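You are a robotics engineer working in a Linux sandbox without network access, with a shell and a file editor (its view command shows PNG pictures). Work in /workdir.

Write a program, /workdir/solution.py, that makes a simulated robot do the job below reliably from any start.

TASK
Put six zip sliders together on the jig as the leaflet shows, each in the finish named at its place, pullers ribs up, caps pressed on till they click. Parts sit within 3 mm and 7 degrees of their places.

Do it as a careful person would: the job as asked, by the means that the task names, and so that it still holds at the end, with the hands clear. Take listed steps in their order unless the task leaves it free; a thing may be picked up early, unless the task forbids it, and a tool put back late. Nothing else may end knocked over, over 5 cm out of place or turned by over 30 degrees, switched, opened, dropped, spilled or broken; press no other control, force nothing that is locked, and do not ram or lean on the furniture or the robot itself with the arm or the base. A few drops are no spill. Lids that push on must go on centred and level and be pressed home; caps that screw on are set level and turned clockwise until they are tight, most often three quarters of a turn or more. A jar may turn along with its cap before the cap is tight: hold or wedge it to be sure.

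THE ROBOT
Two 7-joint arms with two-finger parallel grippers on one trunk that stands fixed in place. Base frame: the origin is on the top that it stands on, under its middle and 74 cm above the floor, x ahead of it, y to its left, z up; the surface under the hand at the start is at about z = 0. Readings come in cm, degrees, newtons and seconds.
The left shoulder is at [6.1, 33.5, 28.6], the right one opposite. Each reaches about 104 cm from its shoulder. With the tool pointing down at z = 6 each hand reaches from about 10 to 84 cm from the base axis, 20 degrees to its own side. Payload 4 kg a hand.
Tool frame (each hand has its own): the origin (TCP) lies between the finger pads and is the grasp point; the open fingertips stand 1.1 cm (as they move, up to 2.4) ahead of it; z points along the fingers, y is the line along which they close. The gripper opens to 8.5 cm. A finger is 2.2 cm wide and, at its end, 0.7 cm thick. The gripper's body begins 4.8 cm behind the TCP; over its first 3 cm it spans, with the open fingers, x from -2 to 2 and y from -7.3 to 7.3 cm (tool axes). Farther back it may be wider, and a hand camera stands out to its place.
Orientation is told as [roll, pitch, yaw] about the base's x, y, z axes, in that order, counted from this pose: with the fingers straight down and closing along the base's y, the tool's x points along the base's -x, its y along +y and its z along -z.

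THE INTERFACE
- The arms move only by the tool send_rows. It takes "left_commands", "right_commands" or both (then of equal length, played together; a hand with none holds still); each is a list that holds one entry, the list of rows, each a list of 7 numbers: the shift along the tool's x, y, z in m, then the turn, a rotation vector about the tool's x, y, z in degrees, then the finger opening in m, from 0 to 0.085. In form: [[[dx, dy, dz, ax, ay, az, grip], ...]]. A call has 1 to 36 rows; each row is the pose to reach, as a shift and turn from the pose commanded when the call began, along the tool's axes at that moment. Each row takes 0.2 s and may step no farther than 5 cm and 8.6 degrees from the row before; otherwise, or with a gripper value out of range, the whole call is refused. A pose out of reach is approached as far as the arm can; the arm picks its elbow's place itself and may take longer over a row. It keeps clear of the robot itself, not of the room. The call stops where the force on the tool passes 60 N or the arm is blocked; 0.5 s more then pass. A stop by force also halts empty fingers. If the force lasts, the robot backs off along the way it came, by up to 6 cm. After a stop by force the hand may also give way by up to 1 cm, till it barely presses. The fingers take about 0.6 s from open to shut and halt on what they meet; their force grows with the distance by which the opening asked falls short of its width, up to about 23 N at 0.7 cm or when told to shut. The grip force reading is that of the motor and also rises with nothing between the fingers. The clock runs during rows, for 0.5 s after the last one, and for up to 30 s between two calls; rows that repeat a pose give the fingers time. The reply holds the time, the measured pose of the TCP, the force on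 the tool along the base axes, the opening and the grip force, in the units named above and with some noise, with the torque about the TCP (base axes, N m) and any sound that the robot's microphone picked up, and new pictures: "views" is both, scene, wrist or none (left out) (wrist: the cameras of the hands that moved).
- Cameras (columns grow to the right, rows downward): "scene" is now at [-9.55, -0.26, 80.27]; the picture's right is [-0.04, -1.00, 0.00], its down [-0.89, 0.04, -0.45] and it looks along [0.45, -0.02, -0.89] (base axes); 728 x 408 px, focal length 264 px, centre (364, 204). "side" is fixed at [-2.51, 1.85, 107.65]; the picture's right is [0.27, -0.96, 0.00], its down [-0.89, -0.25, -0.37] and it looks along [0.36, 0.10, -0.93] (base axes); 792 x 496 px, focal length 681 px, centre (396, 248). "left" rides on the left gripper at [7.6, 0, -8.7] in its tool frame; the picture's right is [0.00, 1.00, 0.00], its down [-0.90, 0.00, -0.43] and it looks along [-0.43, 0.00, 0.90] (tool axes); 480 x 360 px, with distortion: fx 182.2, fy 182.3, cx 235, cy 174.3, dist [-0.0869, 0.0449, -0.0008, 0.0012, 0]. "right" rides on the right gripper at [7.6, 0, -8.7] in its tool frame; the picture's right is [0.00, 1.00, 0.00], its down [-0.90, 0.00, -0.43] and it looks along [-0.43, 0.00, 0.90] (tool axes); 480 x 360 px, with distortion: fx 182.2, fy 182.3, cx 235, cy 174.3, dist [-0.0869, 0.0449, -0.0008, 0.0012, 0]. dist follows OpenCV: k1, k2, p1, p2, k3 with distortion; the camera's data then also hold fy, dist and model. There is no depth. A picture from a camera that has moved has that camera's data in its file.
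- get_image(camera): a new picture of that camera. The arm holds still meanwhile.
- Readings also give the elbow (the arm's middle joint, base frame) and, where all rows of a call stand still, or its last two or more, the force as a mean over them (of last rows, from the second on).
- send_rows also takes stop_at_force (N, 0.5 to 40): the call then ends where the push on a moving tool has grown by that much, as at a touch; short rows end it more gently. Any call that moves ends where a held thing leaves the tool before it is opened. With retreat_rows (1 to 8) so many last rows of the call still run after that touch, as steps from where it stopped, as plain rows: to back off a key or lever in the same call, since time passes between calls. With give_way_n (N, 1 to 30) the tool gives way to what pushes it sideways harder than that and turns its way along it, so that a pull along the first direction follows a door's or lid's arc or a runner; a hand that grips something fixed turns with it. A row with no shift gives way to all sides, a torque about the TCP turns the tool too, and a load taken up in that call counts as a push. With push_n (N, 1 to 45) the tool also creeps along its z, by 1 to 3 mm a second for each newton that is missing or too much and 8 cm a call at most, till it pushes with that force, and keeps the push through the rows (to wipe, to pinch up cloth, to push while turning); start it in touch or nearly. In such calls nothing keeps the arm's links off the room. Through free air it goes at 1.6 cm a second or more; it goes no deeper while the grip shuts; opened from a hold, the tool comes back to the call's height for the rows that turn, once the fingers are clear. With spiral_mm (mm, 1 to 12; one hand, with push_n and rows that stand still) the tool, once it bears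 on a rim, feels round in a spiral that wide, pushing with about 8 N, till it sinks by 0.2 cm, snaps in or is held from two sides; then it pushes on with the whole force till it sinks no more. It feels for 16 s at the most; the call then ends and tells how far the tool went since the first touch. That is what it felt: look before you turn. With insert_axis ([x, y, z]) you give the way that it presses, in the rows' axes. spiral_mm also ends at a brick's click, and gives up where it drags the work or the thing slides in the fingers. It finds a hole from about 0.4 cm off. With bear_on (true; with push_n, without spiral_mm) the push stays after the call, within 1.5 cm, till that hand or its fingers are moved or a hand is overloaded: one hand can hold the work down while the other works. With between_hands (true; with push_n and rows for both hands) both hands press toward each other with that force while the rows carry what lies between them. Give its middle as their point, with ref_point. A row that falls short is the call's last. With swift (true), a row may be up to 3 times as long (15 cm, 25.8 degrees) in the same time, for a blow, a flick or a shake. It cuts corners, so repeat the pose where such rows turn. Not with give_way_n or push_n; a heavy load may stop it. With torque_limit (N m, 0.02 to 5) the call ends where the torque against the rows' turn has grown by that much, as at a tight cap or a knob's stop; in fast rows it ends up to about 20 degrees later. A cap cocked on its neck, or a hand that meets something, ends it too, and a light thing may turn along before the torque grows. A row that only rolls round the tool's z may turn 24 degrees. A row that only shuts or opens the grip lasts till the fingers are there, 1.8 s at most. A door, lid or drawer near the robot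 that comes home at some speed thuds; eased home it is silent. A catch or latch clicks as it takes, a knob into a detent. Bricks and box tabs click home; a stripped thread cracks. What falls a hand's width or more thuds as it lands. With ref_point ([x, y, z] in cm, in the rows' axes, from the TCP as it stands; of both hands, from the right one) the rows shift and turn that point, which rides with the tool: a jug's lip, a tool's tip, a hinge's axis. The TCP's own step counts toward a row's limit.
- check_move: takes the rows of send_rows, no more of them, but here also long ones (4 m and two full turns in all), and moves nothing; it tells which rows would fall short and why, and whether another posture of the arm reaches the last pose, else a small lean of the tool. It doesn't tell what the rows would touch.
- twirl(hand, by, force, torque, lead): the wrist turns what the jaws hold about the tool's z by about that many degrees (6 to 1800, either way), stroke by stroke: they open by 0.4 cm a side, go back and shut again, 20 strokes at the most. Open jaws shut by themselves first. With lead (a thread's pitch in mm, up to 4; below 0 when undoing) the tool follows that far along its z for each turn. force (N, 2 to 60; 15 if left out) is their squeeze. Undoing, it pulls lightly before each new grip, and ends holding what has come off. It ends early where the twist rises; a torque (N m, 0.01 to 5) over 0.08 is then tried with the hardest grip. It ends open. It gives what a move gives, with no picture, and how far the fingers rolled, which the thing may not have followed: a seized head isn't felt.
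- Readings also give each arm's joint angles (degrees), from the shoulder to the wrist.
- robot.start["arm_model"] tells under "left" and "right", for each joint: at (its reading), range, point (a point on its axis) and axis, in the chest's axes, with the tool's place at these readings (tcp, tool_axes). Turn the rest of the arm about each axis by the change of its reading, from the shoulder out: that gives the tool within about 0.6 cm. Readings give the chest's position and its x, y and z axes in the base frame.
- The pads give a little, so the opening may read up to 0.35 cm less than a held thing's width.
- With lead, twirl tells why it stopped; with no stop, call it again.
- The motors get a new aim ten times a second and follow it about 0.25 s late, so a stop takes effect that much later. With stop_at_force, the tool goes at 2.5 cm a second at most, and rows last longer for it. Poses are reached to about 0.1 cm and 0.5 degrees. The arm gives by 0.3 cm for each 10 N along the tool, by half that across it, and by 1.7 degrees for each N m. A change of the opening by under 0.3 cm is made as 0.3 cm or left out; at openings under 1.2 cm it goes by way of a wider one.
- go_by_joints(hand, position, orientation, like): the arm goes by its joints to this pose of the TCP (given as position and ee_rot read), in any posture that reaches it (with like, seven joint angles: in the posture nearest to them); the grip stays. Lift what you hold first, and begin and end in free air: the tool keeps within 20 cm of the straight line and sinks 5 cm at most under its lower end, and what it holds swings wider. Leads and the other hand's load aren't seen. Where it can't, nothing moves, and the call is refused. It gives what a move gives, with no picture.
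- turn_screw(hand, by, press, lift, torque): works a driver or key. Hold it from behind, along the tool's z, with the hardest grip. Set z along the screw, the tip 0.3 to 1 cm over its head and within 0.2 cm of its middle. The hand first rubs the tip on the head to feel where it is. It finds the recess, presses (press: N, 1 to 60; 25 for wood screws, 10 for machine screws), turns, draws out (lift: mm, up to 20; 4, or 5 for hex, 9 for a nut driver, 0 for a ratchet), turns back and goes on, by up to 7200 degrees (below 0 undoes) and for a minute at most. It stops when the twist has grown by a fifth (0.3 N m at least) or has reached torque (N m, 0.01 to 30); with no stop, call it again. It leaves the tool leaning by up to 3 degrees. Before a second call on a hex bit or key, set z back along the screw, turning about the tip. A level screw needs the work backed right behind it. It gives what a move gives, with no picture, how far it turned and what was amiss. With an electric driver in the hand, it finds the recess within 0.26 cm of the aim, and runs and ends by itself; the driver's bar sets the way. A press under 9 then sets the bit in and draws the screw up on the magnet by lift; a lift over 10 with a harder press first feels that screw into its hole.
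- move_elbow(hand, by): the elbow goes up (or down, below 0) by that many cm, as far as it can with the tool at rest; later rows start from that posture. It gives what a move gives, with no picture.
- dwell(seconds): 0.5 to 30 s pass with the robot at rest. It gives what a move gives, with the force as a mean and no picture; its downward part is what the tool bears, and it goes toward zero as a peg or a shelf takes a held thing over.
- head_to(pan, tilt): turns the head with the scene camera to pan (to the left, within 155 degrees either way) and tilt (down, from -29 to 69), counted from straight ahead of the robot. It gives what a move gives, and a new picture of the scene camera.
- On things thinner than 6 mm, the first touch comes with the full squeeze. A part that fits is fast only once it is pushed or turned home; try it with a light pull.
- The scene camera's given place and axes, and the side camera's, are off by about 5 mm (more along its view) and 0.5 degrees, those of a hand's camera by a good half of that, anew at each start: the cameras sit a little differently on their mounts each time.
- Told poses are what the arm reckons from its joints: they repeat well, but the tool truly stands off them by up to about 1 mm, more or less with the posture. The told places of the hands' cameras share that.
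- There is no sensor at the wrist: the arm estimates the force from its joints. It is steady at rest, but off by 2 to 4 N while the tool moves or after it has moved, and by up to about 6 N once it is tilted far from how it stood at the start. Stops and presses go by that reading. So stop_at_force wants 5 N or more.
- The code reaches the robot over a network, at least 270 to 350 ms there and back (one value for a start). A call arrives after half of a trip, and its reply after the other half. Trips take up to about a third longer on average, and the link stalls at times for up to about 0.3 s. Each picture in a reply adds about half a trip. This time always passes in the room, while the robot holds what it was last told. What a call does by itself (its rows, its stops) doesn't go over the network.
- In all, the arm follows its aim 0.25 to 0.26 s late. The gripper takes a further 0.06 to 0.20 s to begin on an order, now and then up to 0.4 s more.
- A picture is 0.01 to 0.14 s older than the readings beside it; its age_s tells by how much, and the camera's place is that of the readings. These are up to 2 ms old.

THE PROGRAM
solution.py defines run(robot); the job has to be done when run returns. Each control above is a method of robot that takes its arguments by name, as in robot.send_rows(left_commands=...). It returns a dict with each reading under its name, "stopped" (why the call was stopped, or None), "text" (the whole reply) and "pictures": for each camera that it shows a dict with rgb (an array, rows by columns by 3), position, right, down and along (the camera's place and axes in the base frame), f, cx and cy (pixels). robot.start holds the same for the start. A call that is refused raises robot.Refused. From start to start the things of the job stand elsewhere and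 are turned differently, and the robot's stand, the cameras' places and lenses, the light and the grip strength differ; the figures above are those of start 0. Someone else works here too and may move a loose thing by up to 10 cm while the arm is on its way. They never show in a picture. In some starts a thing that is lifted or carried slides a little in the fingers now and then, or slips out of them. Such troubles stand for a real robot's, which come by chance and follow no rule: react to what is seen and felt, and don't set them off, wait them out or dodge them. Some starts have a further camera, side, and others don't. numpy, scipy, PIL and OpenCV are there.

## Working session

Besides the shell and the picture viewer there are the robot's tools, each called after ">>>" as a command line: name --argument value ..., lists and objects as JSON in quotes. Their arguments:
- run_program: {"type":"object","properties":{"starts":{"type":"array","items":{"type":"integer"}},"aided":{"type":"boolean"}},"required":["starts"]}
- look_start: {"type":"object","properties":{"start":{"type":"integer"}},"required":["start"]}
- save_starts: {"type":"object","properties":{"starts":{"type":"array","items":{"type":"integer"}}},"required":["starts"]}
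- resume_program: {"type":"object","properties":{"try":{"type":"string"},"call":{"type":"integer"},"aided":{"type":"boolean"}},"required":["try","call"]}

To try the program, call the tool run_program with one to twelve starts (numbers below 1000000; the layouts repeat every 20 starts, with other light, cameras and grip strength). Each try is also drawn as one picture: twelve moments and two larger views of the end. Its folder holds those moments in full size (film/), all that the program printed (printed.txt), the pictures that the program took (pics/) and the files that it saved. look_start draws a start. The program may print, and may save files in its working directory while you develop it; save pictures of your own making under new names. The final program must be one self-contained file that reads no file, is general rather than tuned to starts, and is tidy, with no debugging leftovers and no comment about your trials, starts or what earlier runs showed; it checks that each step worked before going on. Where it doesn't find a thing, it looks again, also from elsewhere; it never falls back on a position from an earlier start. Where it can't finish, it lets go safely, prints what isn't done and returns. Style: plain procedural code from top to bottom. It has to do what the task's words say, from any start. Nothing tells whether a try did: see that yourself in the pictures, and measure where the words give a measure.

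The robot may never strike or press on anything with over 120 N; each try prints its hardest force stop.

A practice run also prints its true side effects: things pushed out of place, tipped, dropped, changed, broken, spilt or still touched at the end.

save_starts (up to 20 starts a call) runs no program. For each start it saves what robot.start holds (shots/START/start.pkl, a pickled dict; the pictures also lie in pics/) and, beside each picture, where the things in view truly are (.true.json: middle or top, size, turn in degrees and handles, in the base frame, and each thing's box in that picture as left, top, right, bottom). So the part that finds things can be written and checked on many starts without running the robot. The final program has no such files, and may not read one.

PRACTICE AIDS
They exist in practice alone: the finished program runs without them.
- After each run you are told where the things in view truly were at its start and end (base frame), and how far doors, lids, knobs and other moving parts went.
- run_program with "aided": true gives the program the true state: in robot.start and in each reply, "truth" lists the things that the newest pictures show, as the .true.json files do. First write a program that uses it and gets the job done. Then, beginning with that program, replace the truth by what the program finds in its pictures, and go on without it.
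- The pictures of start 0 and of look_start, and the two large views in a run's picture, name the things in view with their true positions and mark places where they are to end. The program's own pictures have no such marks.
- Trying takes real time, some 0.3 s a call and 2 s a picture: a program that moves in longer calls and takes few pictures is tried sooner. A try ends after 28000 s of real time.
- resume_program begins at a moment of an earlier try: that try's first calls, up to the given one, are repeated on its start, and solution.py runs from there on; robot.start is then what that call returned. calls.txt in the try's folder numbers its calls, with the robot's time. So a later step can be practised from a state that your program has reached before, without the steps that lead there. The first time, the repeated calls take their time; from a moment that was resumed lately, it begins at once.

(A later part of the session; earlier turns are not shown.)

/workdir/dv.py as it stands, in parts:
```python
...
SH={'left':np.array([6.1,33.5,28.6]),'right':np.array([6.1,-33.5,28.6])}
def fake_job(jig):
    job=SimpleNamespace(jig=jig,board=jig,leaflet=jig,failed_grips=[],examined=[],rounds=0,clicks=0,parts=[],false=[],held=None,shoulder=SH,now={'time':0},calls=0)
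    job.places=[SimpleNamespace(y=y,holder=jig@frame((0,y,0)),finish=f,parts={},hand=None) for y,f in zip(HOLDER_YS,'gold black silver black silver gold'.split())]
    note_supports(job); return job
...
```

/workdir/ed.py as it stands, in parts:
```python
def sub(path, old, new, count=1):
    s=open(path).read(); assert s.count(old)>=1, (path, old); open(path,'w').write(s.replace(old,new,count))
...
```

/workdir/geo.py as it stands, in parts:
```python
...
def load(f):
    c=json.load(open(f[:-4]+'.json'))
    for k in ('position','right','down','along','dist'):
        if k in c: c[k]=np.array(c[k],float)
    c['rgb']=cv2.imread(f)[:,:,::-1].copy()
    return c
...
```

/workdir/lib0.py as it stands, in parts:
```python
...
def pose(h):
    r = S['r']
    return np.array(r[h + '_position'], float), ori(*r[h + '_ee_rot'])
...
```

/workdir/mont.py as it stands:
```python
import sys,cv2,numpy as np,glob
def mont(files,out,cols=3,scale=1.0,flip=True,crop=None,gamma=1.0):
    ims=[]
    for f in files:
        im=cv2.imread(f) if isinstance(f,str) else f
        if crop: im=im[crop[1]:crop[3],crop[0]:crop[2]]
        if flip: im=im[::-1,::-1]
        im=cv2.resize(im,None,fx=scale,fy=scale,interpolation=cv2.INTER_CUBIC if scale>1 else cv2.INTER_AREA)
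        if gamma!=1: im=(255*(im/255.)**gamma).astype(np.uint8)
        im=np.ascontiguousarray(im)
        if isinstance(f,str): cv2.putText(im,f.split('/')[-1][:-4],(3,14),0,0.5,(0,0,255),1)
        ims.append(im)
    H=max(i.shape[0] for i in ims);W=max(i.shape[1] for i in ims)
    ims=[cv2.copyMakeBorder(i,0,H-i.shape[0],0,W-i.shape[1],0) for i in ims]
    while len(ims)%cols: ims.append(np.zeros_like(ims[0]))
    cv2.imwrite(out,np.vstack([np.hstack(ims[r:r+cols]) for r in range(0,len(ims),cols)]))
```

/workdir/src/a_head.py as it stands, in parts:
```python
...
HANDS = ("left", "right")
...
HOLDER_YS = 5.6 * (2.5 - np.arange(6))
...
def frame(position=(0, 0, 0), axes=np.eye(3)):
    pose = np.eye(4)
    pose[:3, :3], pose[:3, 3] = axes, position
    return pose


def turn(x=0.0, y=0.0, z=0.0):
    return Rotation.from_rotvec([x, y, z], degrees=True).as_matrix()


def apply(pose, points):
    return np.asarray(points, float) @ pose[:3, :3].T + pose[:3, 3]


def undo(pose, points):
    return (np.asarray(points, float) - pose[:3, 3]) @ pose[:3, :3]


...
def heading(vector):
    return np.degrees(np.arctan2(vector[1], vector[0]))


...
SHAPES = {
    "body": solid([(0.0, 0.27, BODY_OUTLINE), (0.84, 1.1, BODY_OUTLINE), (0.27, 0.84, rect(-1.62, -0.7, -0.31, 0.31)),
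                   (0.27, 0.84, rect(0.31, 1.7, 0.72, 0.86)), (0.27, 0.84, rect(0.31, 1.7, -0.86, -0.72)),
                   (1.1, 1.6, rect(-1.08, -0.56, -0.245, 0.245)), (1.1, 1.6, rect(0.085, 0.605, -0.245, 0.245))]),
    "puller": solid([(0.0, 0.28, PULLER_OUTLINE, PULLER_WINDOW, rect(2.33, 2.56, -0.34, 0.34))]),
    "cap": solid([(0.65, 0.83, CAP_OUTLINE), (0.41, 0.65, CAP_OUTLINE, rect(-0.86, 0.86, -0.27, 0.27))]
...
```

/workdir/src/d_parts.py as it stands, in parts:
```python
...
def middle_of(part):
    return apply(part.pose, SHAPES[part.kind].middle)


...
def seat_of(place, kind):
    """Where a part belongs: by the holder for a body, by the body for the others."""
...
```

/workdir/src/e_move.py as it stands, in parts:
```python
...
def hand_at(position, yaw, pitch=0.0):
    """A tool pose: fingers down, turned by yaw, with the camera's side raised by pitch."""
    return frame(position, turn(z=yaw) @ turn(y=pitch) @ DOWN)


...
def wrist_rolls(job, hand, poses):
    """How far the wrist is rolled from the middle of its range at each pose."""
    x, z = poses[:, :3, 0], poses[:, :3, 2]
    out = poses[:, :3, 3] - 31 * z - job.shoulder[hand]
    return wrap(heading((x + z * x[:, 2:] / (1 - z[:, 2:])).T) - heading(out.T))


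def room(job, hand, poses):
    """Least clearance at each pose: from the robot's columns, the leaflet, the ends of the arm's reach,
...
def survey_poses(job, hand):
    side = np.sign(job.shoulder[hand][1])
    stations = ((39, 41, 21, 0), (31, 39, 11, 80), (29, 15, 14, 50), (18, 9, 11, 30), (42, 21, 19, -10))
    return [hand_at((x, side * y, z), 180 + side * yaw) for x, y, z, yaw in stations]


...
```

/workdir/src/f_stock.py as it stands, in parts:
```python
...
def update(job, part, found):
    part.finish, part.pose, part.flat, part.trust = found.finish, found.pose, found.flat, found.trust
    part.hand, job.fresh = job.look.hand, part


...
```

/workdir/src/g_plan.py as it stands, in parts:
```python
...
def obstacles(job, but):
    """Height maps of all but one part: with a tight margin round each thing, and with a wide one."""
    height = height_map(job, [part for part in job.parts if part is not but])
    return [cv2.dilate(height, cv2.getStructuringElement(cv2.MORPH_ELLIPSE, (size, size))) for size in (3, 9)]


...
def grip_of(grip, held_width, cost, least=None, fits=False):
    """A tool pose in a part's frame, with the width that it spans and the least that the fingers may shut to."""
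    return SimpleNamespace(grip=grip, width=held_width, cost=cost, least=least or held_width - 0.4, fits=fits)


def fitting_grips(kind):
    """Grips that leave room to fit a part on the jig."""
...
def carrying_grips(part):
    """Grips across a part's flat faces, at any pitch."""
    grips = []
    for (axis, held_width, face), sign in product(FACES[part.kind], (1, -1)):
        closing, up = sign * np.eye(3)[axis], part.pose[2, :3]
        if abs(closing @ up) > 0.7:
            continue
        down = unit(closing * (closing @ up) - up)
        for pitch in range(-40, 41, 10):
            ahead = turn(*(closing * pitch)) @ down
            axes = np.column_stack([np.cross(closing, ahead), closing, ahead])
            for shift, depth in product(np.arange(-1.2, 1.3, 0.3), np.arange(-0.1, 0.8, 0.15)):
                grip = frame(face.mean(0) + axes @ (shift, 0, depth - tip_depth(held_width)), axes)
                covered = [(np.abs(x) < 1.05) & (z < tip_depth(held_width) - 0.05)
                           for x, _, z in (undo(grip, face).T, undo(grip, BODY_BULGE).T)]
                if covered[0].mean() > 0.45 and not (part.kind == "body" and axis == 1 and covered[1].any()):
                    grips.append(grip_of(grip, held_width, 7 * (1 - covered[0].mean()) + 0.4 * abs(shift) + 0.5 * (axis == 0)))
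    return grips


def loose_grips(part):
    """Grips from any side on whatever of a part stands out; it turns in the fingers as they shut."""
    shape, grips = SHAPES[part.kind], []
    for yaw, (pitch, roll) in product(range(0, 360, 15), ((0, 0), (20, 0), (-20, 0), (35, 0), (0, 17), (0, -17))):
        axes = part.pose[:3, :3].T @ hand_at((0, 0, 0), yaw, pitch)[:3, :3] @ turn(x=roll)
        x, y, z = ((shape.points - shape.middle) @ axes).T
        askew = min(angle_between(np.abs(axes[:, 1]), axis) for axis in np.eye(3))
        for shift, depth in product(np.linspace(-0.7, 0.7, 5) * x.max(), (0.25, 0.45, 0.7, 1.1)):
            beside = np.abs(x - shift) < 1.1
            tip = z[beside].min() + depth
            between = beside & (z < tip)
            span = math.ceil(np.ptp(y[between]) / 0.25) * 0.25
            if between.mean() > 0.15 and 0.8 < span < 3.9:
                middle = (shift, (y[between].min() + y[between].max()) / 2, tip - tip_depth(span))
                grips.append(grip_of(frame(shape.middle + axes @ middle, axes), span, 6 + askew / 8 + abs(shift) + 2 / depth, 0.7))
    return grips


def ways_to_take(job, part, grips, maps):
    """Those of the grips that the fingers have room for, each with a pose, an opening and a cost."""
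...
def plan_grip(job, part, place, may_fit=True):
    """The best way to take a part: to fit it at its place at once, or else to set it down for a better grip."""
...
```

```bash
cd /workdir && cat t14.py dv.py devlog.py build.py ed.py | head -300
```

```text
# planner on the true layouts
from dv import *
import json
def layout(s):
    T={}
    for f in glob.glob(f'shots/{s}/**/*.true.json',recursive=True):
        d=json.load(open(f)); d=d if isinstance(d,list) else d.get('things',d.get('truth'))
        for t in d: T[(t['name'],tuple(t['centre']))]=t
    P=[t['centre'] for t in T.values() if 'puller' in t['name']]
    return frame((P[0][0]-11.7,max(p[1] for p in P)-13.1,1.9)),[t for t in T.values() if 'slider' in t['name']]
for s in eval(sys.argv[1]):
    jig,T=layout(s); job=fake_job(jig)
    for t in T:
        if t['tilt']>3: continue
        kind=t['name'].split()[-1]; ax=turn(z=t['yaw']+90); pose=frame(np.array(t['centre'])-ax@SHAPES[kind].middle,ax)
        pose[2,3]=min((0,.9,1.8),key=lambda z:abs(z-pose[2,3]))
        job.parts.append(SimpleNamespace(kind=kind,pose=pose,flat=True,finish=t['name'].split()[0],seated=False,failures=0,misses=0,hand='left' if kind!='cap' else 'right'))
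    out=[];t0=time.time()
    for p in job.parts:
        for i,pl in enumerate(job.places):
            if pl.finish!=p.finish: continue
            pl.parts={"body":SimpleNamespace(pose=seat_of(pl,"body"))}; plan=plan_grip(job,p,pl)
            if plan is None: out.append('NONE %s %s'%(p.kind,undo(jig,middle_of(p))))
            elif plan.cost>{'body':12,'cap':5,'puller':9}[p.kind]: out.append('%s%d:%.0f%s'%(p.kind[0],i,plan.cost,plan.hand[0]))
    print(s,round(time.time()-t0),*out)
"""dev helpers on top of the src pieces"""
import os,glob,pickle,time,sys
os.environ['OMP_NUM_THREADS']='1';os.environ['OPENBLAS_NUM_THREADS']='1'
for _f in sorted(glob.glob('/workdir/src/[a-y]_*.py')): exec(compile(open(_f).read(),_f,'exec'))
from mont import mont
cv2.setNumThreads(1)
RUNS=sorted(glob.glob('/workdir/runs/007_*'))+sorted(glob.glob('/workdir/runs/016_*'))
def log(r): return pickle.load(open(r+'/log.pkl','rb'))
NOMINAL=frame(CAMERA_AT,CAMERA_AXES)
def overlay(view,items,centre=None,half=(42,42),s=4,text='',hides=None,gamma=.75):
    if centre is None: centre=apply(items[0][1],items[0][0].middle)
    u=np.clip(project(view,centre).round().astype(int),half,np.array([480,360])-half); o=u-half
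    im=view.rgb[o[1]:u[1]+half[1],o[0]:u[0]+half[0],::-1]
    im=cv2.resize(np.ascontiguousarray(im),None,fx=s,fy=s,interpolation=cv2.INTER_CUBIC); im=(255*(im/255.)**gamma).astype(np.uint8)
    for shape,pose in items:
        g=in_sight(shape,pose,view,hides or nothing)
        for i,ol in zip(g.seen,g.outline):
            a,b=[((project(view,apply(pose,shape.points[i]+k*shape.tangents[i]))-o+.5)*s-.5)*16 for k in(-.25,.25)]
            cv2.line(im,tuple(a.astype(int).tolist()),tuple(b.astype(int).tolist()),(255,0,255) if ol else (255,255,0),1,cv2.LINE_AA,4)
    im=np.ascontiguousarray(im[::-1,::-1])
    for k,t in enumerate(text.split('\n')): cv2.putText(im,t,(2,12+13*k),0,0.42,(0,0,255),1,cv2.LINE_AA)
    return im
def show(ims,cols,out='/workdir/v/a.png'): mont(ims,out,cols=cols,flip=False)
np.set_printoptions(precision=2,suppress=True,linewidth=200)
exec(open('/workdir/devlog.py').read())
SH={'left':np.array([6.1,33.5,28.6]),'right':np.array([6.1,-33.5,28.6])}
def fake_job(jig):
    job=SimpleNamespace(jig=jig,board=jig,leaflet=jig,failed_grips=[],examined=[],rounds=0,clicks=0,parts=[],false=[],held=None,shoulder=SH,now={'time':0},calls=0)
    job.places=[SimpleNamespace(y=y,holder=jig@frame((0,y,0)),finish=f,parts={},hand=None) for y,f in zip(HOLDER_YS,'gold black silver black silver gold'.split())]
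    note_supports(job); return job
def load_state(run,i=None,call=None):
    L=log(run); S=L[-1]['states']
    c,s=S[i] if i is not None else [x for x in S if x[0]==call][-1]
    job=SimpleNamespace(**pickle.loads(s)); job.fresh=job.look=None; job.board=getattr(job,"board",job.jig); job.leaflet=getattr(job,"leaflet",job.board); job.failed_grips=getattr(job,"failed_grips",[]); note_supports(job)
    job.now={'time':0,'left_joint angles':[0]*7,'right_joint angles':[0]*7}
    e=next(e for e in L if 'cam' in e)
    job.lens={h:make_view(e['cam'],np.eye(4),job.mount[h],8.5) for h in HANDS}
    return job,L
rr=_r


import pickle, time
LOG, STATES = [], []
def _r(v, n=2): return np.round(np.asarray(v, float), n).tolist()
def _truth(job, kind, p):
    T = [t for t in job.now.get("truth") or [] if kind in t["name"] and apart(t["centre"], p) < 3]
    if not T: return ""
    t = min(T, key=lambda t: apart(t["centre"], p))
    return "T[%s %s y%d t%d]" % (t["name"][0], _r(np.subtract(t["centre"], p)), wrap(t["yaw"] + 90), t["tilt"])
def _pose(kind, pose): return "%s y%.0f t%.0f" % (_r(apply(pose, SHAPES[kind].middle)), heading(pose[:, 0]), angle_between(pose[:3, 2], (0, 0, 1)))
def log_call(job, hand, aim):
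    job.calls = getattr(job, "calls", 0) + 1
    t = job.now["text"]
    if job.now["stopped"] or "out of reach" in t or "leant" in t:
        print("  !! call", job.calls, hand, job.now[hand + "_position"], "aim", _r(aim[:3, 3], 1), str(job.now["stopped"])[:70], [l[:120] for l in t.split("\n") if "out of reach" in l or "leant" in l])
    elif "heard" in t and "snap" not in t:
        print("  !! call", job.calls, [l[:80] for l in t.split("\n") if "heard" in l])
def log_picture(job, hand):
    LOG.append(dict(tag="c%d" % job.calls, hand=hand, tool=tool_pose(job, hand), width=width(job, hand), cam=job.now["pictures"][hand], truth=job.now.get("truth")))
def log_found(job, tag, spot, f):
    print(" ", tag, "p%d" % (len(LOG) - 1), _r(spot[:2], 1), f and "%s %s %s %s s%.1f tr%.1f %s %s %s" % (f.finish, f.kind, _pose(f.kind, f.pose), "flat" if f.flat else "LEAN", f.score, f.trust, _r(f.shares), _r(f.colour, 1), _truth(job, f.kind, apply(f.pose, SHAPES[f.kind].middle))))
def log_state(job, hand, tag, part):
    r = job.now
    print("  " + tag, "c%d" % job.calls, r[hand + "_position"], "F", r[hand + "_contact_force"], "w", width(job, hand), "SNAP" if "snap" in r["text"] else "")
def log_seat(job, place, f):
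    rel = np.linalg.inv(seat_of(place, f.kind)) @ f.pose
    print("  seat p%d" % (len(LOG) - 1), f.kind, _r(rel[:3, 3]), _r(Rotation.from_matrix(rel[:3, :3]).as_rotvec(degrees=True), 1), "s%.1f" % f.score, _r(f.shares), _truth(job, f.kind, apply(f.pose, SHAPES[f.kind].middle)))
def log_hand(job, hand, part, pose, f):
    rel = np.linalg.inv(pose) @ f.pose
    LOG[-1]["held"] = (part.kind, pose)
    print("  in hand p%d" % (len(LOG) - 1), _r(rel[:3, 3]), _r(Rotation.from_matrix(rel[:3, :3]).as_rotvec(degrees=True), 1), "s%.1f" % f.score, _r(f.shares), _truth(job, part.kind, apply(pose, SHAPES[part.kind].middle)))
def log_plan(job, part, plan, place):
    job.mark = job.calls
    STATES.append((job.calls, pickle.dumps({k: v for k, v in vars(job).items() if k not in ("robot", "now", "look", "lens", "rest", "ground", "fresh")})))
    print("PLAN t%d c%d" % (job.now["time"], job.calls), [p is place for p in job.places].index(True), part.finish, part.kind, _pose(part.kind, part.pose), plan and "%s w%.1f o%.1f cost %.1f lean %.0f %s" % (plan.hand, plan.width, plan.opening, plan.cost, angle_between(plan.pose[:3, 2], (0, 0, -1)),
          "FIT" if plan.stop is None else "stop " + _pose(part.kind, plan.stop @ np.linalg.inv(plan.grip))))
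def log_stock(job):
    print("jig", _r(job.jig[:3, 3]), "leaflet", _r(undo(job.jig, job.leaflet[:3, 3]), 1), [p.finish[0] for p in job.places], "t", job.now["time"], "missing", missing(job), len(job.parts))
def log_dump(job):
    print("END t", job.now["time"], "calls", job.calls, "pictures", len(LOG), "cpu %.0f" % time.process_time(), "MB", __import__("resource").getrusage(0).ru_maxrss // 1000)
    pickle.dump(LOG + [dict(tag="job", jig=job.jig, mount=job.mount, shoulder=job.shoulder, states=STATES)], open("log.pkl", "wb"))
import glob,sys
s=''.join(open(f).read() for f in sorted(glob.glob('/workdir/src/*.py')))
if 'final' in sys.argv: s=''.join(l for l in s.splitlines(True) if not l.rstrip().endswith('#dev'))
else:
    s+=open('/workdir/devlog.py').read()
    for f in sys.argv[1:]: s+=open(f).read()
open('/workdir/solution.py','w').write(s); compile(s,'solution.py','exec'); print(len(s.splitlines()),'lines')
def sub(path, old, new, count=1):
    s=open(path).read(); assert s.count(old)>=1, (path, old); open(path,'w').write(s.replace(old,new,count))
def cut(path, start, end=None):
    s=open(path).read(); i=s.index(start); j=s.index(end,i) if end else len(s); return s[i:j]
def swap(path, start, end, new): sub(path, cut(path,start,end), new)
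A,B,C,D,E,F,G,H,Z=['/workdir/src/'+f+'.py' for f in 'a_head b_see c_find d_parts e_move f_stock g_plan h_work z_run'.split()]
```

```bash
cd /workdir && cat > t14.py <<'EOF'
# planner on the true layouts
from dv import *
import json
def layout(s):
    T={}
    for f in glob.glob(f'shots/{s}/**/*.true.json',recursive=True):
        d=json.load(open(f)); d=d if isinstance(d,list) else d.get('things',d.get('truth'))
        for t in d: T[(t['name'],tuple(t['centre']))]=t
    P=[t['centre'] for t in T.values() if 'puller' in t['name']]
    return frame((P[0][0]-11.7,max(p[1] for p in P)-13.1,1.9)),[t for t in T.values() if 'slider' in t['name']]
def mkpart(kind,pose,finish,flat=True): return SimpleNamespace(kind=kind,pose=pose,flat=flat,finish=finish,seated=False,failures=0,misses=0,regrip=False,trust=2,confirmed=False,hand='left' if kind!='cap' else 'right')
def populate(s):
    jig,T=layout(s); job=fake_job(jig)
    for t in T:
        if t['tilt']>3: continue
        kind=t['name'].split()[-1]; ax=turn(z=t['yaw']+90); pose=frame(np.array(t['centre'])-ax@SHAPES[kind].middle,ax)
        pose[2,3]=min((0,.9,1.8),key=lambda z:abs(z-pose[2,3]))
        job.parts.append(mkpart(kind,pose,t['name'].split()[0]))
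    return job
if __name__=='__main__':
  for s in eval(sys.argv[1]):
    job=populate(s); jig=job.jig
    out=[];t0=time.time()
    for p in job.parts:
        for i,pl in enumerate(job.places):
            if pl.finish!=p.finish: continue
            pl.parts={"body":SimpleNamespace(pose=seat_of(pl,"body"))}; plan=plan_grip(job,p,pl)
            if plan is None: out.append('NONE %s %s'%(p.kind,undo(jig,middle_of(p))))
            elif plan.cost>{'body':14,'cap':5,'puller':9}[p.kind]: out.append('%s%d:%.0f%s'%(p.kind[0],i,plan.cost,plan.hand[0]))
    lab=[]
    for ys in (HOLDER_YS[:3], HOLDER_YS[3:]):
        hand = HANDS[int(apply(job.jig, (0, ys[1], 0))[1] > 0)]
        lab.append((hand[0],room(job,hand,np.array([job.jig @ hand_at((-9, ys[1] + y, 8), 180) for y in (2.5, -2.5)])).round(1).tolist()))
    sv=[room(job,h,np.array(survey_poses(job,h)+[hand_at((42,np.sign(SH[h][1])*45,22),180+np.sign(SH[h][1])*20)])).round(1).tolist() for h in HANDS]
    print(s,jig[:2,3],round(time.time()-t0),*out,'\n    ',lab,sv[0],sv[1],flush=True)
EOF
(python t14.py "range(0,20,2)" > v/p0.txt 2>&1 &) ; python t14.py "range(1,20,2)" > v/p1.txt 2>&1; sleep 5; cat v/p0.txt v/p1.txt
```

```text
0 [32.8  3.5] 4 b2:16l b4:16l c2:11r c4:11r 
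     [('r', [14.9, 13.0]), ('l', [11.3, 12.3])] [1.4, 2.6, 2.7, 3.6, 6.0, 4.2] [1.4, 2.6, 2.7, 3.6, 6.0, 4.2]
2 [32.8 -6.5] 4 b2:16r b4:16r c1:14r c3:14r 
     [('r', [11.6, 11.2]), ('l', [14.2, 12.6])] [1.4, 2.6, 2.7, 3.6, 6.0, 4.2] [1.4, 2.6, 2.7, 3.6, 6.0, 4.2]
4 [32.8 -6.5] 4 c1:14r c3:14r 
     [('r', [11.6, 11.2]), ('l', [14.2, 12.6])] [1.4, 2.6, 2.7, 3.6, 6.0, 4.2] [1.4, 2.6, 2.7, 3.6, 6.0, 4.2]
6 [32.8 -6.5] 5 NONE cap [-16.4  -30.5   -1.48] NONE cap [-16.4  -30.5   -1.48] c2:17r c4:17r 
     [('r', [11.6, 11.2]), ('l', [14.2, 12.6])] [1.4, 2.6, 2.7, 3.6, 6.0, 4.2] [1.4, 2.6, 2.7, 3.6, 6.0, 4.2]
8 [27.8 -1.5] 4 c1:15r c3:15r 
     [('r', [8.4, 6.7]), ('l', [7.6, 9.9])] [1.4, 2.6, 2.7, 3.6, 4.3, 4.2] [1.4, 2.6, 2.7, 3.6, 4.3, 4.2]
10 [ 32.8 -11.5] 4 c1:16r c3:16r 
     [('l', [11.2, 11.8]), ('l', [12.6, 7.6])] [1.4, 2.6, 2.7, 3.6, 6.0, 4.2] [1.4, 2.6, 2.7, 3.6, 6.0, 4.2]
12 [32.8  3.5] 4 b2:14r b4:14r c2:11r c4:11r 
     [('r', [14.9, 13.0]), ('l', [11.3, 12.3])] [1.4, 2.6, 2.7, 3.6, 6.0, 4.2] [1.4, 2.6, 2.7, 3.6, 6.0, 4.2]
14 [32.8  3.5] 4 
     [('r', [14.9, 13.0]), ('l', [11.3, 12.3])] [1.4, 2.6, 2.7, 3.6, 6.0, 4.2] [1.4, 2.6, 2.7, 3.6, 6.0, 4.2]
16 [32.8  3.5] 5 c1:14r c3:14r 
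     [('r', [14.9, 13.0]), ('l', [11.3, 12.3])] [1.4, 2.6, 2.7, 3.6, 6.0, 4.2] [1.4, 2.6, 2.7, 3.6, 6.0, 4.2]
18 [27.8  3.5] 4 b1:16l b3:15l 
     [('r', [10.8, 8.4]), ('l', [6.4, 7.6])] [1.4, 2.6, 2.7, 3.6, 4.3, 4.2] [1.4, 2.6, 2.7, 3.6, 4.3, 4.2]
1 [27.8 -1.5] 5 NONE cap [-12.8  -33.    -1.48] NONE cap [-12.8  -33.    -1.48] c2:11r c4:11r 
     [('r', [8.4, 6.7]), ('l', [7.6, 9.9])] [1.4, 2.6, 2.7, 3.6, 4.3, 4.2] [1.4, 2.6, 2.7, 3.6, 4.3, 4.2]
3 [32.8  3.5] 3 
     [('r', [14.9, 13.0]), ('l', [11.3, 12.3])] [1.4, 2.6, 2.7, 3.6, 6.0, 4.2] [1.4, 2.6, 2.7, 3.6, 6.0, 4.2]
5 [27.8  8.5] 4 b2:24l b4:24l 
     [('r', [7.9, 10.8]), ('r', [6.4, 6.4])] [1.4, 2.6, 2.7, 3.6, 4.3, 4.2] [1.4, 2.6, 2.7, 3.6, 4.3, 4.2]
7 [32.8 -6.5] 4 b1:14r b3:14r 
     [('r', [11.6, 11.2]), ('l', [14.2, 12.6])] [1.4, 2.6, 2.7, 3.6, 6.0, 4.2] [1.4, 2.6, 2.7, 3.6, 6.0, 4.2]
9 [27.8 -1.5] 4 b1:16l b3:16l 
     [('r', [8.4, 6.7]), ('l', [7.6, 9.9])] [1.4, 2.6, 2.7, 3.6, 4.3, 4.2] [1.4, 2.6, 2.7, 3.6, 4.3, 4.2]
11 [32.8 -1.5] 5 
     [('r', [13.0, 11.6]), ('l', [12.3, 14.2])] [1.4, 2.6, 2.7, 3.6, 6.0, 4.2] [1.4, 2.6, 2.7, 3.6, 6.0, 4.2]
13 [ 32.8 -11.5] 4 c1:11r c3:11r c2:11r c4:11r 
     [('l', [11.2, 11.8]), ('l', [12.6, 7.6])] [1.4, 2.6, 2.7, 3.6, 6.0, 4.2] [1.4, 2.6, 2.7, 3.6, 6.0, 4.2]
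15 [32.8 -6.5] 4 c4:6r 
     [('r', [11.6, 11.2]), ('l', [14.2, 12.6])] [1.4, 2.6, 2.7, 3.6, 6.0, 4.2] [1.4, 2.6, 2.7, 3.6, 6.0, 4.2]
17 [32.8 -6.5] 4 b1:14l b3:14l c1:17r c3:17r 
     [('r', [11.6, 11.2]), ('l', [14.2, 12.6])] [1.4, 2.6, 2.7, 3.6, 6.0, 4.2] [1.4, 2.6, 2.7, 3.6, 6.0, 4.2]
19 [32.8 -6.5] 3 c1:13r c3:13r 
     [('r', [11.6, 11.2]), ('l', [14.2, 12.6])] [1.4, 2.6, 2.7, 3.6, 6.0, 4.2] [1.4, 2.6, 2.7, 3.6, 6.0, 4.2]
```

```bash
cd /workdir && cat > t23.py <<'EOF'
from t14 import *
for s in (1,6):
    job=populate(s)
    for p in job.parts:
        m=middle_of(p)
        if p.kind=='cap' and m[0]<18 and m[1]<-30:
            print(s,p.finish,m,heading(p.pose[:,0]))
            maps=obstacles(job,p)
            ways=ways_to_take(job,p,fitting_grips('cap')+carrying_grips(p),maps)+ways_to_take(job,p,loose_grips(p),maps)
            poses=np.array([w.pose for w in ways]); print(len(ways))
            for hand in HANDS:
                r=np.minimum(room(job,hand,poses),room(job,hand,poses@frame((0,0,-3.5)))); rl=wrist_rolls(job,hand,poses)
                for i in np.argsort(-r+100*(abs(rl)>140))[:6]:
                    P=poses[i]; wrist=P[:3,3]-31*P[:3,2]-SH[hand]
                    print(hand,round(r[i],1),round(rl[i]),P[:3,2],'w',ways[i].width,'reach',np.linalg.norm(wrist).round(1),wrist, 'upright',np.hypot(np.hypot(*wrist[:2]) - 6.5, wrist[2] - 41.6) - 31.4)
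EOF
python t23.py; python - <<'EOF'
import pickle
s=pickle.load(open('/workdir/shots/1/start.pkl','rb'))
import numpy as np
for h in ('right',):
    a=s['arm_model'][h]
    for k in a: print(k,a[k])
EOF
```

```text
1 black [ 15.   -34.5    0.41] 66.99999999999999
166
left -3.5 -67 [-0.41 -0.41 -0.82] w 1.5 reach 58.8 [ 22.22 -54.46  -0.37] upright 35.674097889807875
left -3.8 -83 [-0.5  -0.29 -0.82] w 1.75 reach 63.6 [ 25.27 -58.37  -0.4 ] upright 39.48933609126602
left -3.9 103 [-0.3  -0.17 -0.94] w 1.75 reach 65.0 [ 18.83 -62.14   3.49] upright 38.36042031880164
left -3.9 -77 [-0.3  -0.17 -0.94] w 1.75 reach 65.0 [ 18.83 -62.14   3.49] upright 38.36042031880164
left -4.0 -67 [-0.41 -0.41 -0.82] w 1.5 reach 59.1 [ 21.98 -54.88  -0.35] upright 35.89752158596149
left -4.1 -77 [-0.3  -0.17 -0.94] w 2.0 reach 65.1 [ 18.81 -62.28   3.25] upright 38.599386568197254
right -4.6 3 [-0.34  0.   -0.94] w 2.25 reach 20.4 [20.1  -1.    3.49] upright 9.070130136761378
right -4.6 9 [-0.33 -0.09 -0.94] w 2.25 reach 20.4 [20.01  2.    3.44] upright 9.116110363421612
right -4.9 3 [-0.34  0.   -0.94] w 2.25 reach 20.1 [19.8  -1.    3.56] upright 8.905312296300785
right -4.9 9 [-0.33 -0.09 -0.94] w 2.25 reach 20.1 [19.68  1.91  3.56] upright 8.889671496349777
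right -5.0 3 [-0.34  0.   -0.94] w 2.25 reach 20.0 [19.72 -1.    3.33] upright 9.099096943790926
right -5.0 10 [-0.33 -0.09 -0.94] w 2.25 reach 20.0 [19.6   1.87  3.32] upright 9.085217856335113
6 black [ 16.4  -37.     0.41] -23.000000000000004
778
left -5.7 -11 [-0.   -0.57 -0.82] w 2.25 reach 52.4 [ 10.28 -51.4   -0.38] upright 30.818169671942044
left -5.8 -31 [-0.15 -0.55 -0.82] w 2.25 reach 54.3 [ 15.25 -52.08  -0.51] upright 32.27878123485923
left -5.8 8 [ 0.09 -0.33 -0.94] w 2.25 reach 59.6 [  7.21 -59.06   3.32] upright 33.98006454155222
left -5.8 -10 [-0.   -0.34 -0.94] w 2.25 reach 59.7 [ 10.3  -58.72   3.28] upright 34.09486573041993
left -5.9 9 [ 0.15 -0.55 -0.82] w 2.25 reach 52.5 [  5.36 -52.19  -0.48] upright 30.918273722907728
left -5.9 -50 [-0.29 -0.5  -0.82] w 2.25 reach 57.5 [ 19.83 -53.97  -0.52] upright 34.74607580915126
right -0.9 27 [-0.25 -0.59 -0.77] w 2.06 reach 24.1 [18.37 15.51 -2.19] upright 15.770950373198197
right -2.0 2 [-0.33  0.09 -0.94] w 1.25 reach 23.0 [21.79 -6.64  3.37] upright 10.155721801107461
right -2.1 -5 [-0.3   0.17 -0.94] w 1.25 reach 22.9 [20.64 -9.41  3.36] upright 10.119126881047649
right -2.2 9 [-0.34  0.   -0.94] w 1.5 reach 22.8 [22.22 -3.63  3.37] upright 10.050902174683202
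right -2.3 -29 [ 0.25  0.59 -0.77] w 2.06 reach 22.7 [  2.23 -22.51  -2.19] upright 15.2611172365227
right -2.3 2 [-0.33  0.09 -0.94] w 1.25 reach 22.7 [21.43 -6.54  3.5 ] upright 9.8827831249518
at [19.79, 26.87, -22.15, 82.0, 10.25, 73.11, 137.25]
range [[-175.0, 175.0], [-126.0, 126.0], [-175.0, 175.0], [2.0, 145.0], [-175.0, 175.0], [-117.0, 117.0], [-175.0, 175.0]]
point [[6.0, -33.0, -12.83], [6.18, -33.51, 0.0], [15.35, -30.89, 18.77], [23.89, -27.18, 37.64], [38.13, -13.16, 31.7], [45.56, -6.26, 28.62], [45.55, -6.25, 11.88]]
axis [[0.0, 0.0, 1.0], [-0.3386, 0.9409, 0.0], [-0.4253, -0.1531, -0.892], [-0.6301, 0.7576, 0.1704], [-0.7026, -0.6497, 0.2904], [-0.6789, 0.7342, 0.0001], [0.0, -0.0002, 1.0]]
slides [False, False, False, False, False, False, False]
tcp [45.55, -6.25, -2.33]
tool_axes [[-1.0, -0.0001, 0.0], [-0.0001, 1.0, 0.0002], [0.0, 0.0002, -1.0]]
```

>>> look_start --start 1

```text
time: 0.0
left_position: [43.14, 33.12, 26.17]
left_ee_rot: [0.0, -0.1, 0.0]
left_contact_force: [0.0, 0.0, 0.0]
left_moment: [0.0, 0.0, 0.0]
left_grip_width: 8.52
left_grasp_force: 0.1
left_joint angles: [-51.8, 28.9, -75.7, 100.9, 29.3, 73.5, 149.0]
left_elbow: [17.51, 49.19, 65.7]
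right_position: [45.57, -6.24, 26.25]
right_ee_rot: [0.0, 0.0, 0.0]
right_contact_force: [0.0, 0.0, 0.0]
right_moment: [0.0, 0.0, 0.0]
right_grip_width: 8.52
right_grasp_force: 0.1
right_joint angles: [19.8, 26.9, -22.1, 82.0, 10.3, 73.1, 137.2]
right_elbow: [23.9, -27.2, 66.2]
chest position: [-0.01, -0.0, 28.56]
chest axes: [[1.0, 0.0, 0.0], [0.0, 1.0, 0.0], [0.0, 0.0, 1.0]]
head pan, tilt: [13.4, 68.8]
pictures: runs/023_start1/pics/000_scene.png, runs/023_start1/pics/000_right.png, runs/023_start1/pics/000_left.png, runs/023_start1/pics/000_side.png
```

View /workdir/runs/023_start1/pics/000_side.png

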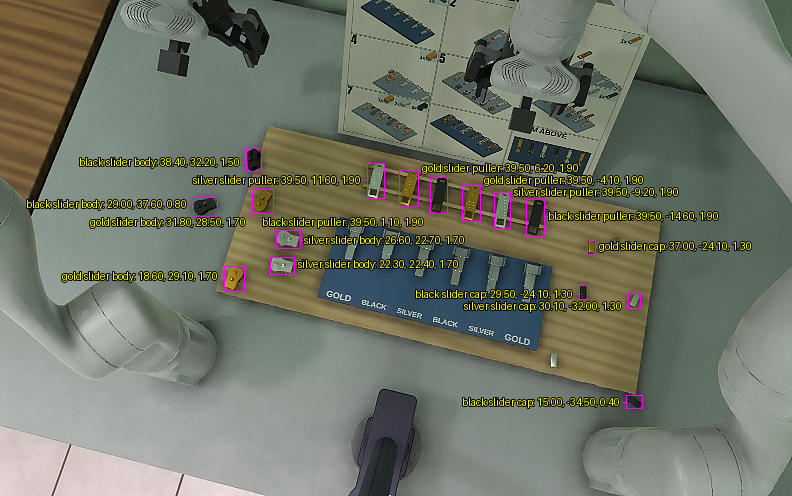

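```bash
cd /workdir && python - <<'EOF'
from ed import *
sub(G,"((0, 0), (20, 0), (-20, 0), (35, 0), (0, 17), (0, -17))","((0, 0), (20, 0), (-20, 0), (35, 0), (-35, 0), (-42, 0), (0, 17), (0, -17))")
sub(G,"""                if covered[0].mean() > 0.45 and not (part.kind == "body" and axis == 1 and covered[1].any()):
                    grips.append(grip_of(grip, held_width, 7 * (1 - covered[0].mean()) + 0.4 * abs(shift) + 0.5 * (axis == 0)))""",
"""                share = covered[0].mean()
                if share > 0.25 and not (part.kind == "body" and axis == 1 and covered[1].any()):
                    grips.append(grip_of(grip, held_width, 7 * (1 - share) + 30 * max(0.45 - share, 0) + 0.4 * abs(shift) + 0.5 * (axis == 0)))""")
EOF
python t23.py; python t14.py "[1,6]"
```

```text
1 black [ 15.   -34.5    0.41] 66.99999999999999
215
left -3.5 113 [-0.41 -0.41 -0.82] w 1.5 reach 58.8 [ 22.22 -54.46  -0.37] upright 35.67423729227698
left -3.5 -67 [-0.41 -0.41 -0.82] w 1.5 reach 58.8 [ 22.22 -54.46  -0.37] upright 35.674097889807875
left -3.8 97 [-0.5  -0.29 -0.82] w 1.75 reach 63.6 [ 25.27 -58.37  -0.4 ] upright 39.48961730029118
left -3.8 -83 [-0.5  -0.29 -0.82] w 1.75 reach 63.6 [ 25.27 -58.37  -0.4 ] upright 39.48933609126602
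left -3.8 94 [-0.58 -0.33 -0.74] w 1.75 reach 63.4 [ 27.82 -56.9   -2.73] upright 40.67620710338209
left -3.9 -77 [-0.3  -0.17 -0.94] w 1.75 reach 65.0 [ 18.83 -62.14   3.49] upright 38.36042031880164
right 2.6 6 [-0.65 -0.17 -0.74] w 2.0 reach 30.6 [30.11  4.83 -2.73] upright 19.010970398943456
right 2.6 2 [-0.57  0.   -0.82] w 2.25 reach 27.6 [27.6  -1.   -0.41] upright 15.617740657593664
right 2.5 7 [-0.55 -0.15 -0.82] w 2.25 reach 27.5 [27.21  3.94 -0.48] upright 15.631150685852532
right 2.2 7 [-0.55 -0.15 -0.82] w 2.25 reach 27.2 [26.88  3.82 -0.37] upright 15.374821345743541
right 2.1 10 [-0.58 -0.33 -0.74] w 1.75 reach 29.7 [27.82 10.1  -2.73] upright 18.582893326001404
right 1.7 11 [-0.5  -0.29 -0.82] w 1.75 reach 26.7 [25.27  8.63 -0.4 ] upright 15.207574807078899
6 black [ 16.4  -37.     0.41] -23.000000000000004
1021
left -5.7 -11 [-0.   -0.57 -0.82] w 2.25 reach 52.4 [ 10.28 -51.4   -0.38] upright 30.818169671942044
left -5.8 -31 [-0.15 -0.55 -0.82] w 2.25 reach 54.3 [ 15.25 -52.08  -0.51] upright 32.27878123485923
left -5.8 127 [-0.33 -0.58 -0.74] w 2.25 reach 55.7 [ 21.36 -51.32  -2.88] upright 34.83955310687656
left -5.8 8 [ 0.09 -0.33 -0.94] w 2.25 reach 59.6 [  7.21 -59.06   3.32] upright 33.98006454155222
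left -5.8 -10 [-0.   -0.34 -0.94] w 2.25 reach 59.7 [ 10.3  -58.72   3.28] upright 34.09486573041993
left -5.9 9 [ 0.15 -0.55 -0.82] w 2.25 reach 52.5 [  5.36 -52.19  -0.48] upright 30.918273722907728
right 5.8 1 [-0.65  0.17 -0.74] w 1.0 reach 33.7 [32.24 -9.48 -2.93] upright 20.72900048229002
right 5.6 -4 [-0.58  0.33 -0.74] w 1.0 reach 33.6 [ 30.04 -14.8   -2.93] upright 20.66641840897303
right 5.3 1 [-0.65  0.17 -0.74] w 1.25 reach 33.3 [31.82 -9.35 -2.86] upright 20.441675611946742
right 5.3 2 [-0.55  0.15 -0.82] w 1.0 reach 30.3 [29.07 -8.63 -0.4 ] upright 16.885635787795195
right 5.2 -4 [-0.5   0.29 -0.82] w 1.0 reach 30.2 [ 27.19 -13.15  -0.4 ] upright 16.82990270143003
right 5.1 -4 [-0.58  0.33 -0.74] w 1.0 reach 33.2 [ 29.64 -14.59  -2.86] upright 20.381267239250292
1 [27.8 -1.5] 6 c1:26r c3:26r c2:11r c4:11r 
     [('r', [8.4, 6.7]), ('l', [7.6, 9.9])] [1.4, 2.6, 2.7, 3.6, 4.3, 4.2] [1.4, 2.6, 2.7, 3.6, 4.3, 4.2]
6 [32.8 -6.5] 5 c1:21r c3:21r c2:17r c4:17r 
     [('r', [11.6, 11.2]), ('l', [14.2, 12.6])] [1.4, 2.6, 2.7, 3.6, 6.0, 4.2] [1.4, 2.6, 2.7, 3.6, 6.0, 4.2]
```

```bash
cd /workdir && python - <<'EOF'
from ed import *
sub(F,"""    part.finish, part.pose, part.flat, part.trust = found.finish, found.pose, found.flat, found.trust
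""","""    part.pose, part.flat, part.trust = found.pose, found.flat, found.trust
    part.finish = found.finish if found.trust >= 1.3 else part.finish
""")
EOF
python build.py; (for i in $(seq 1 200); do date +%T; free -m | sed -n 2p; ps aux --sort=-rss | head -8 | cut -c1-150; sleep 60; done > v/mon.txt 2>&1 &)
```

```text
1697 lines
```

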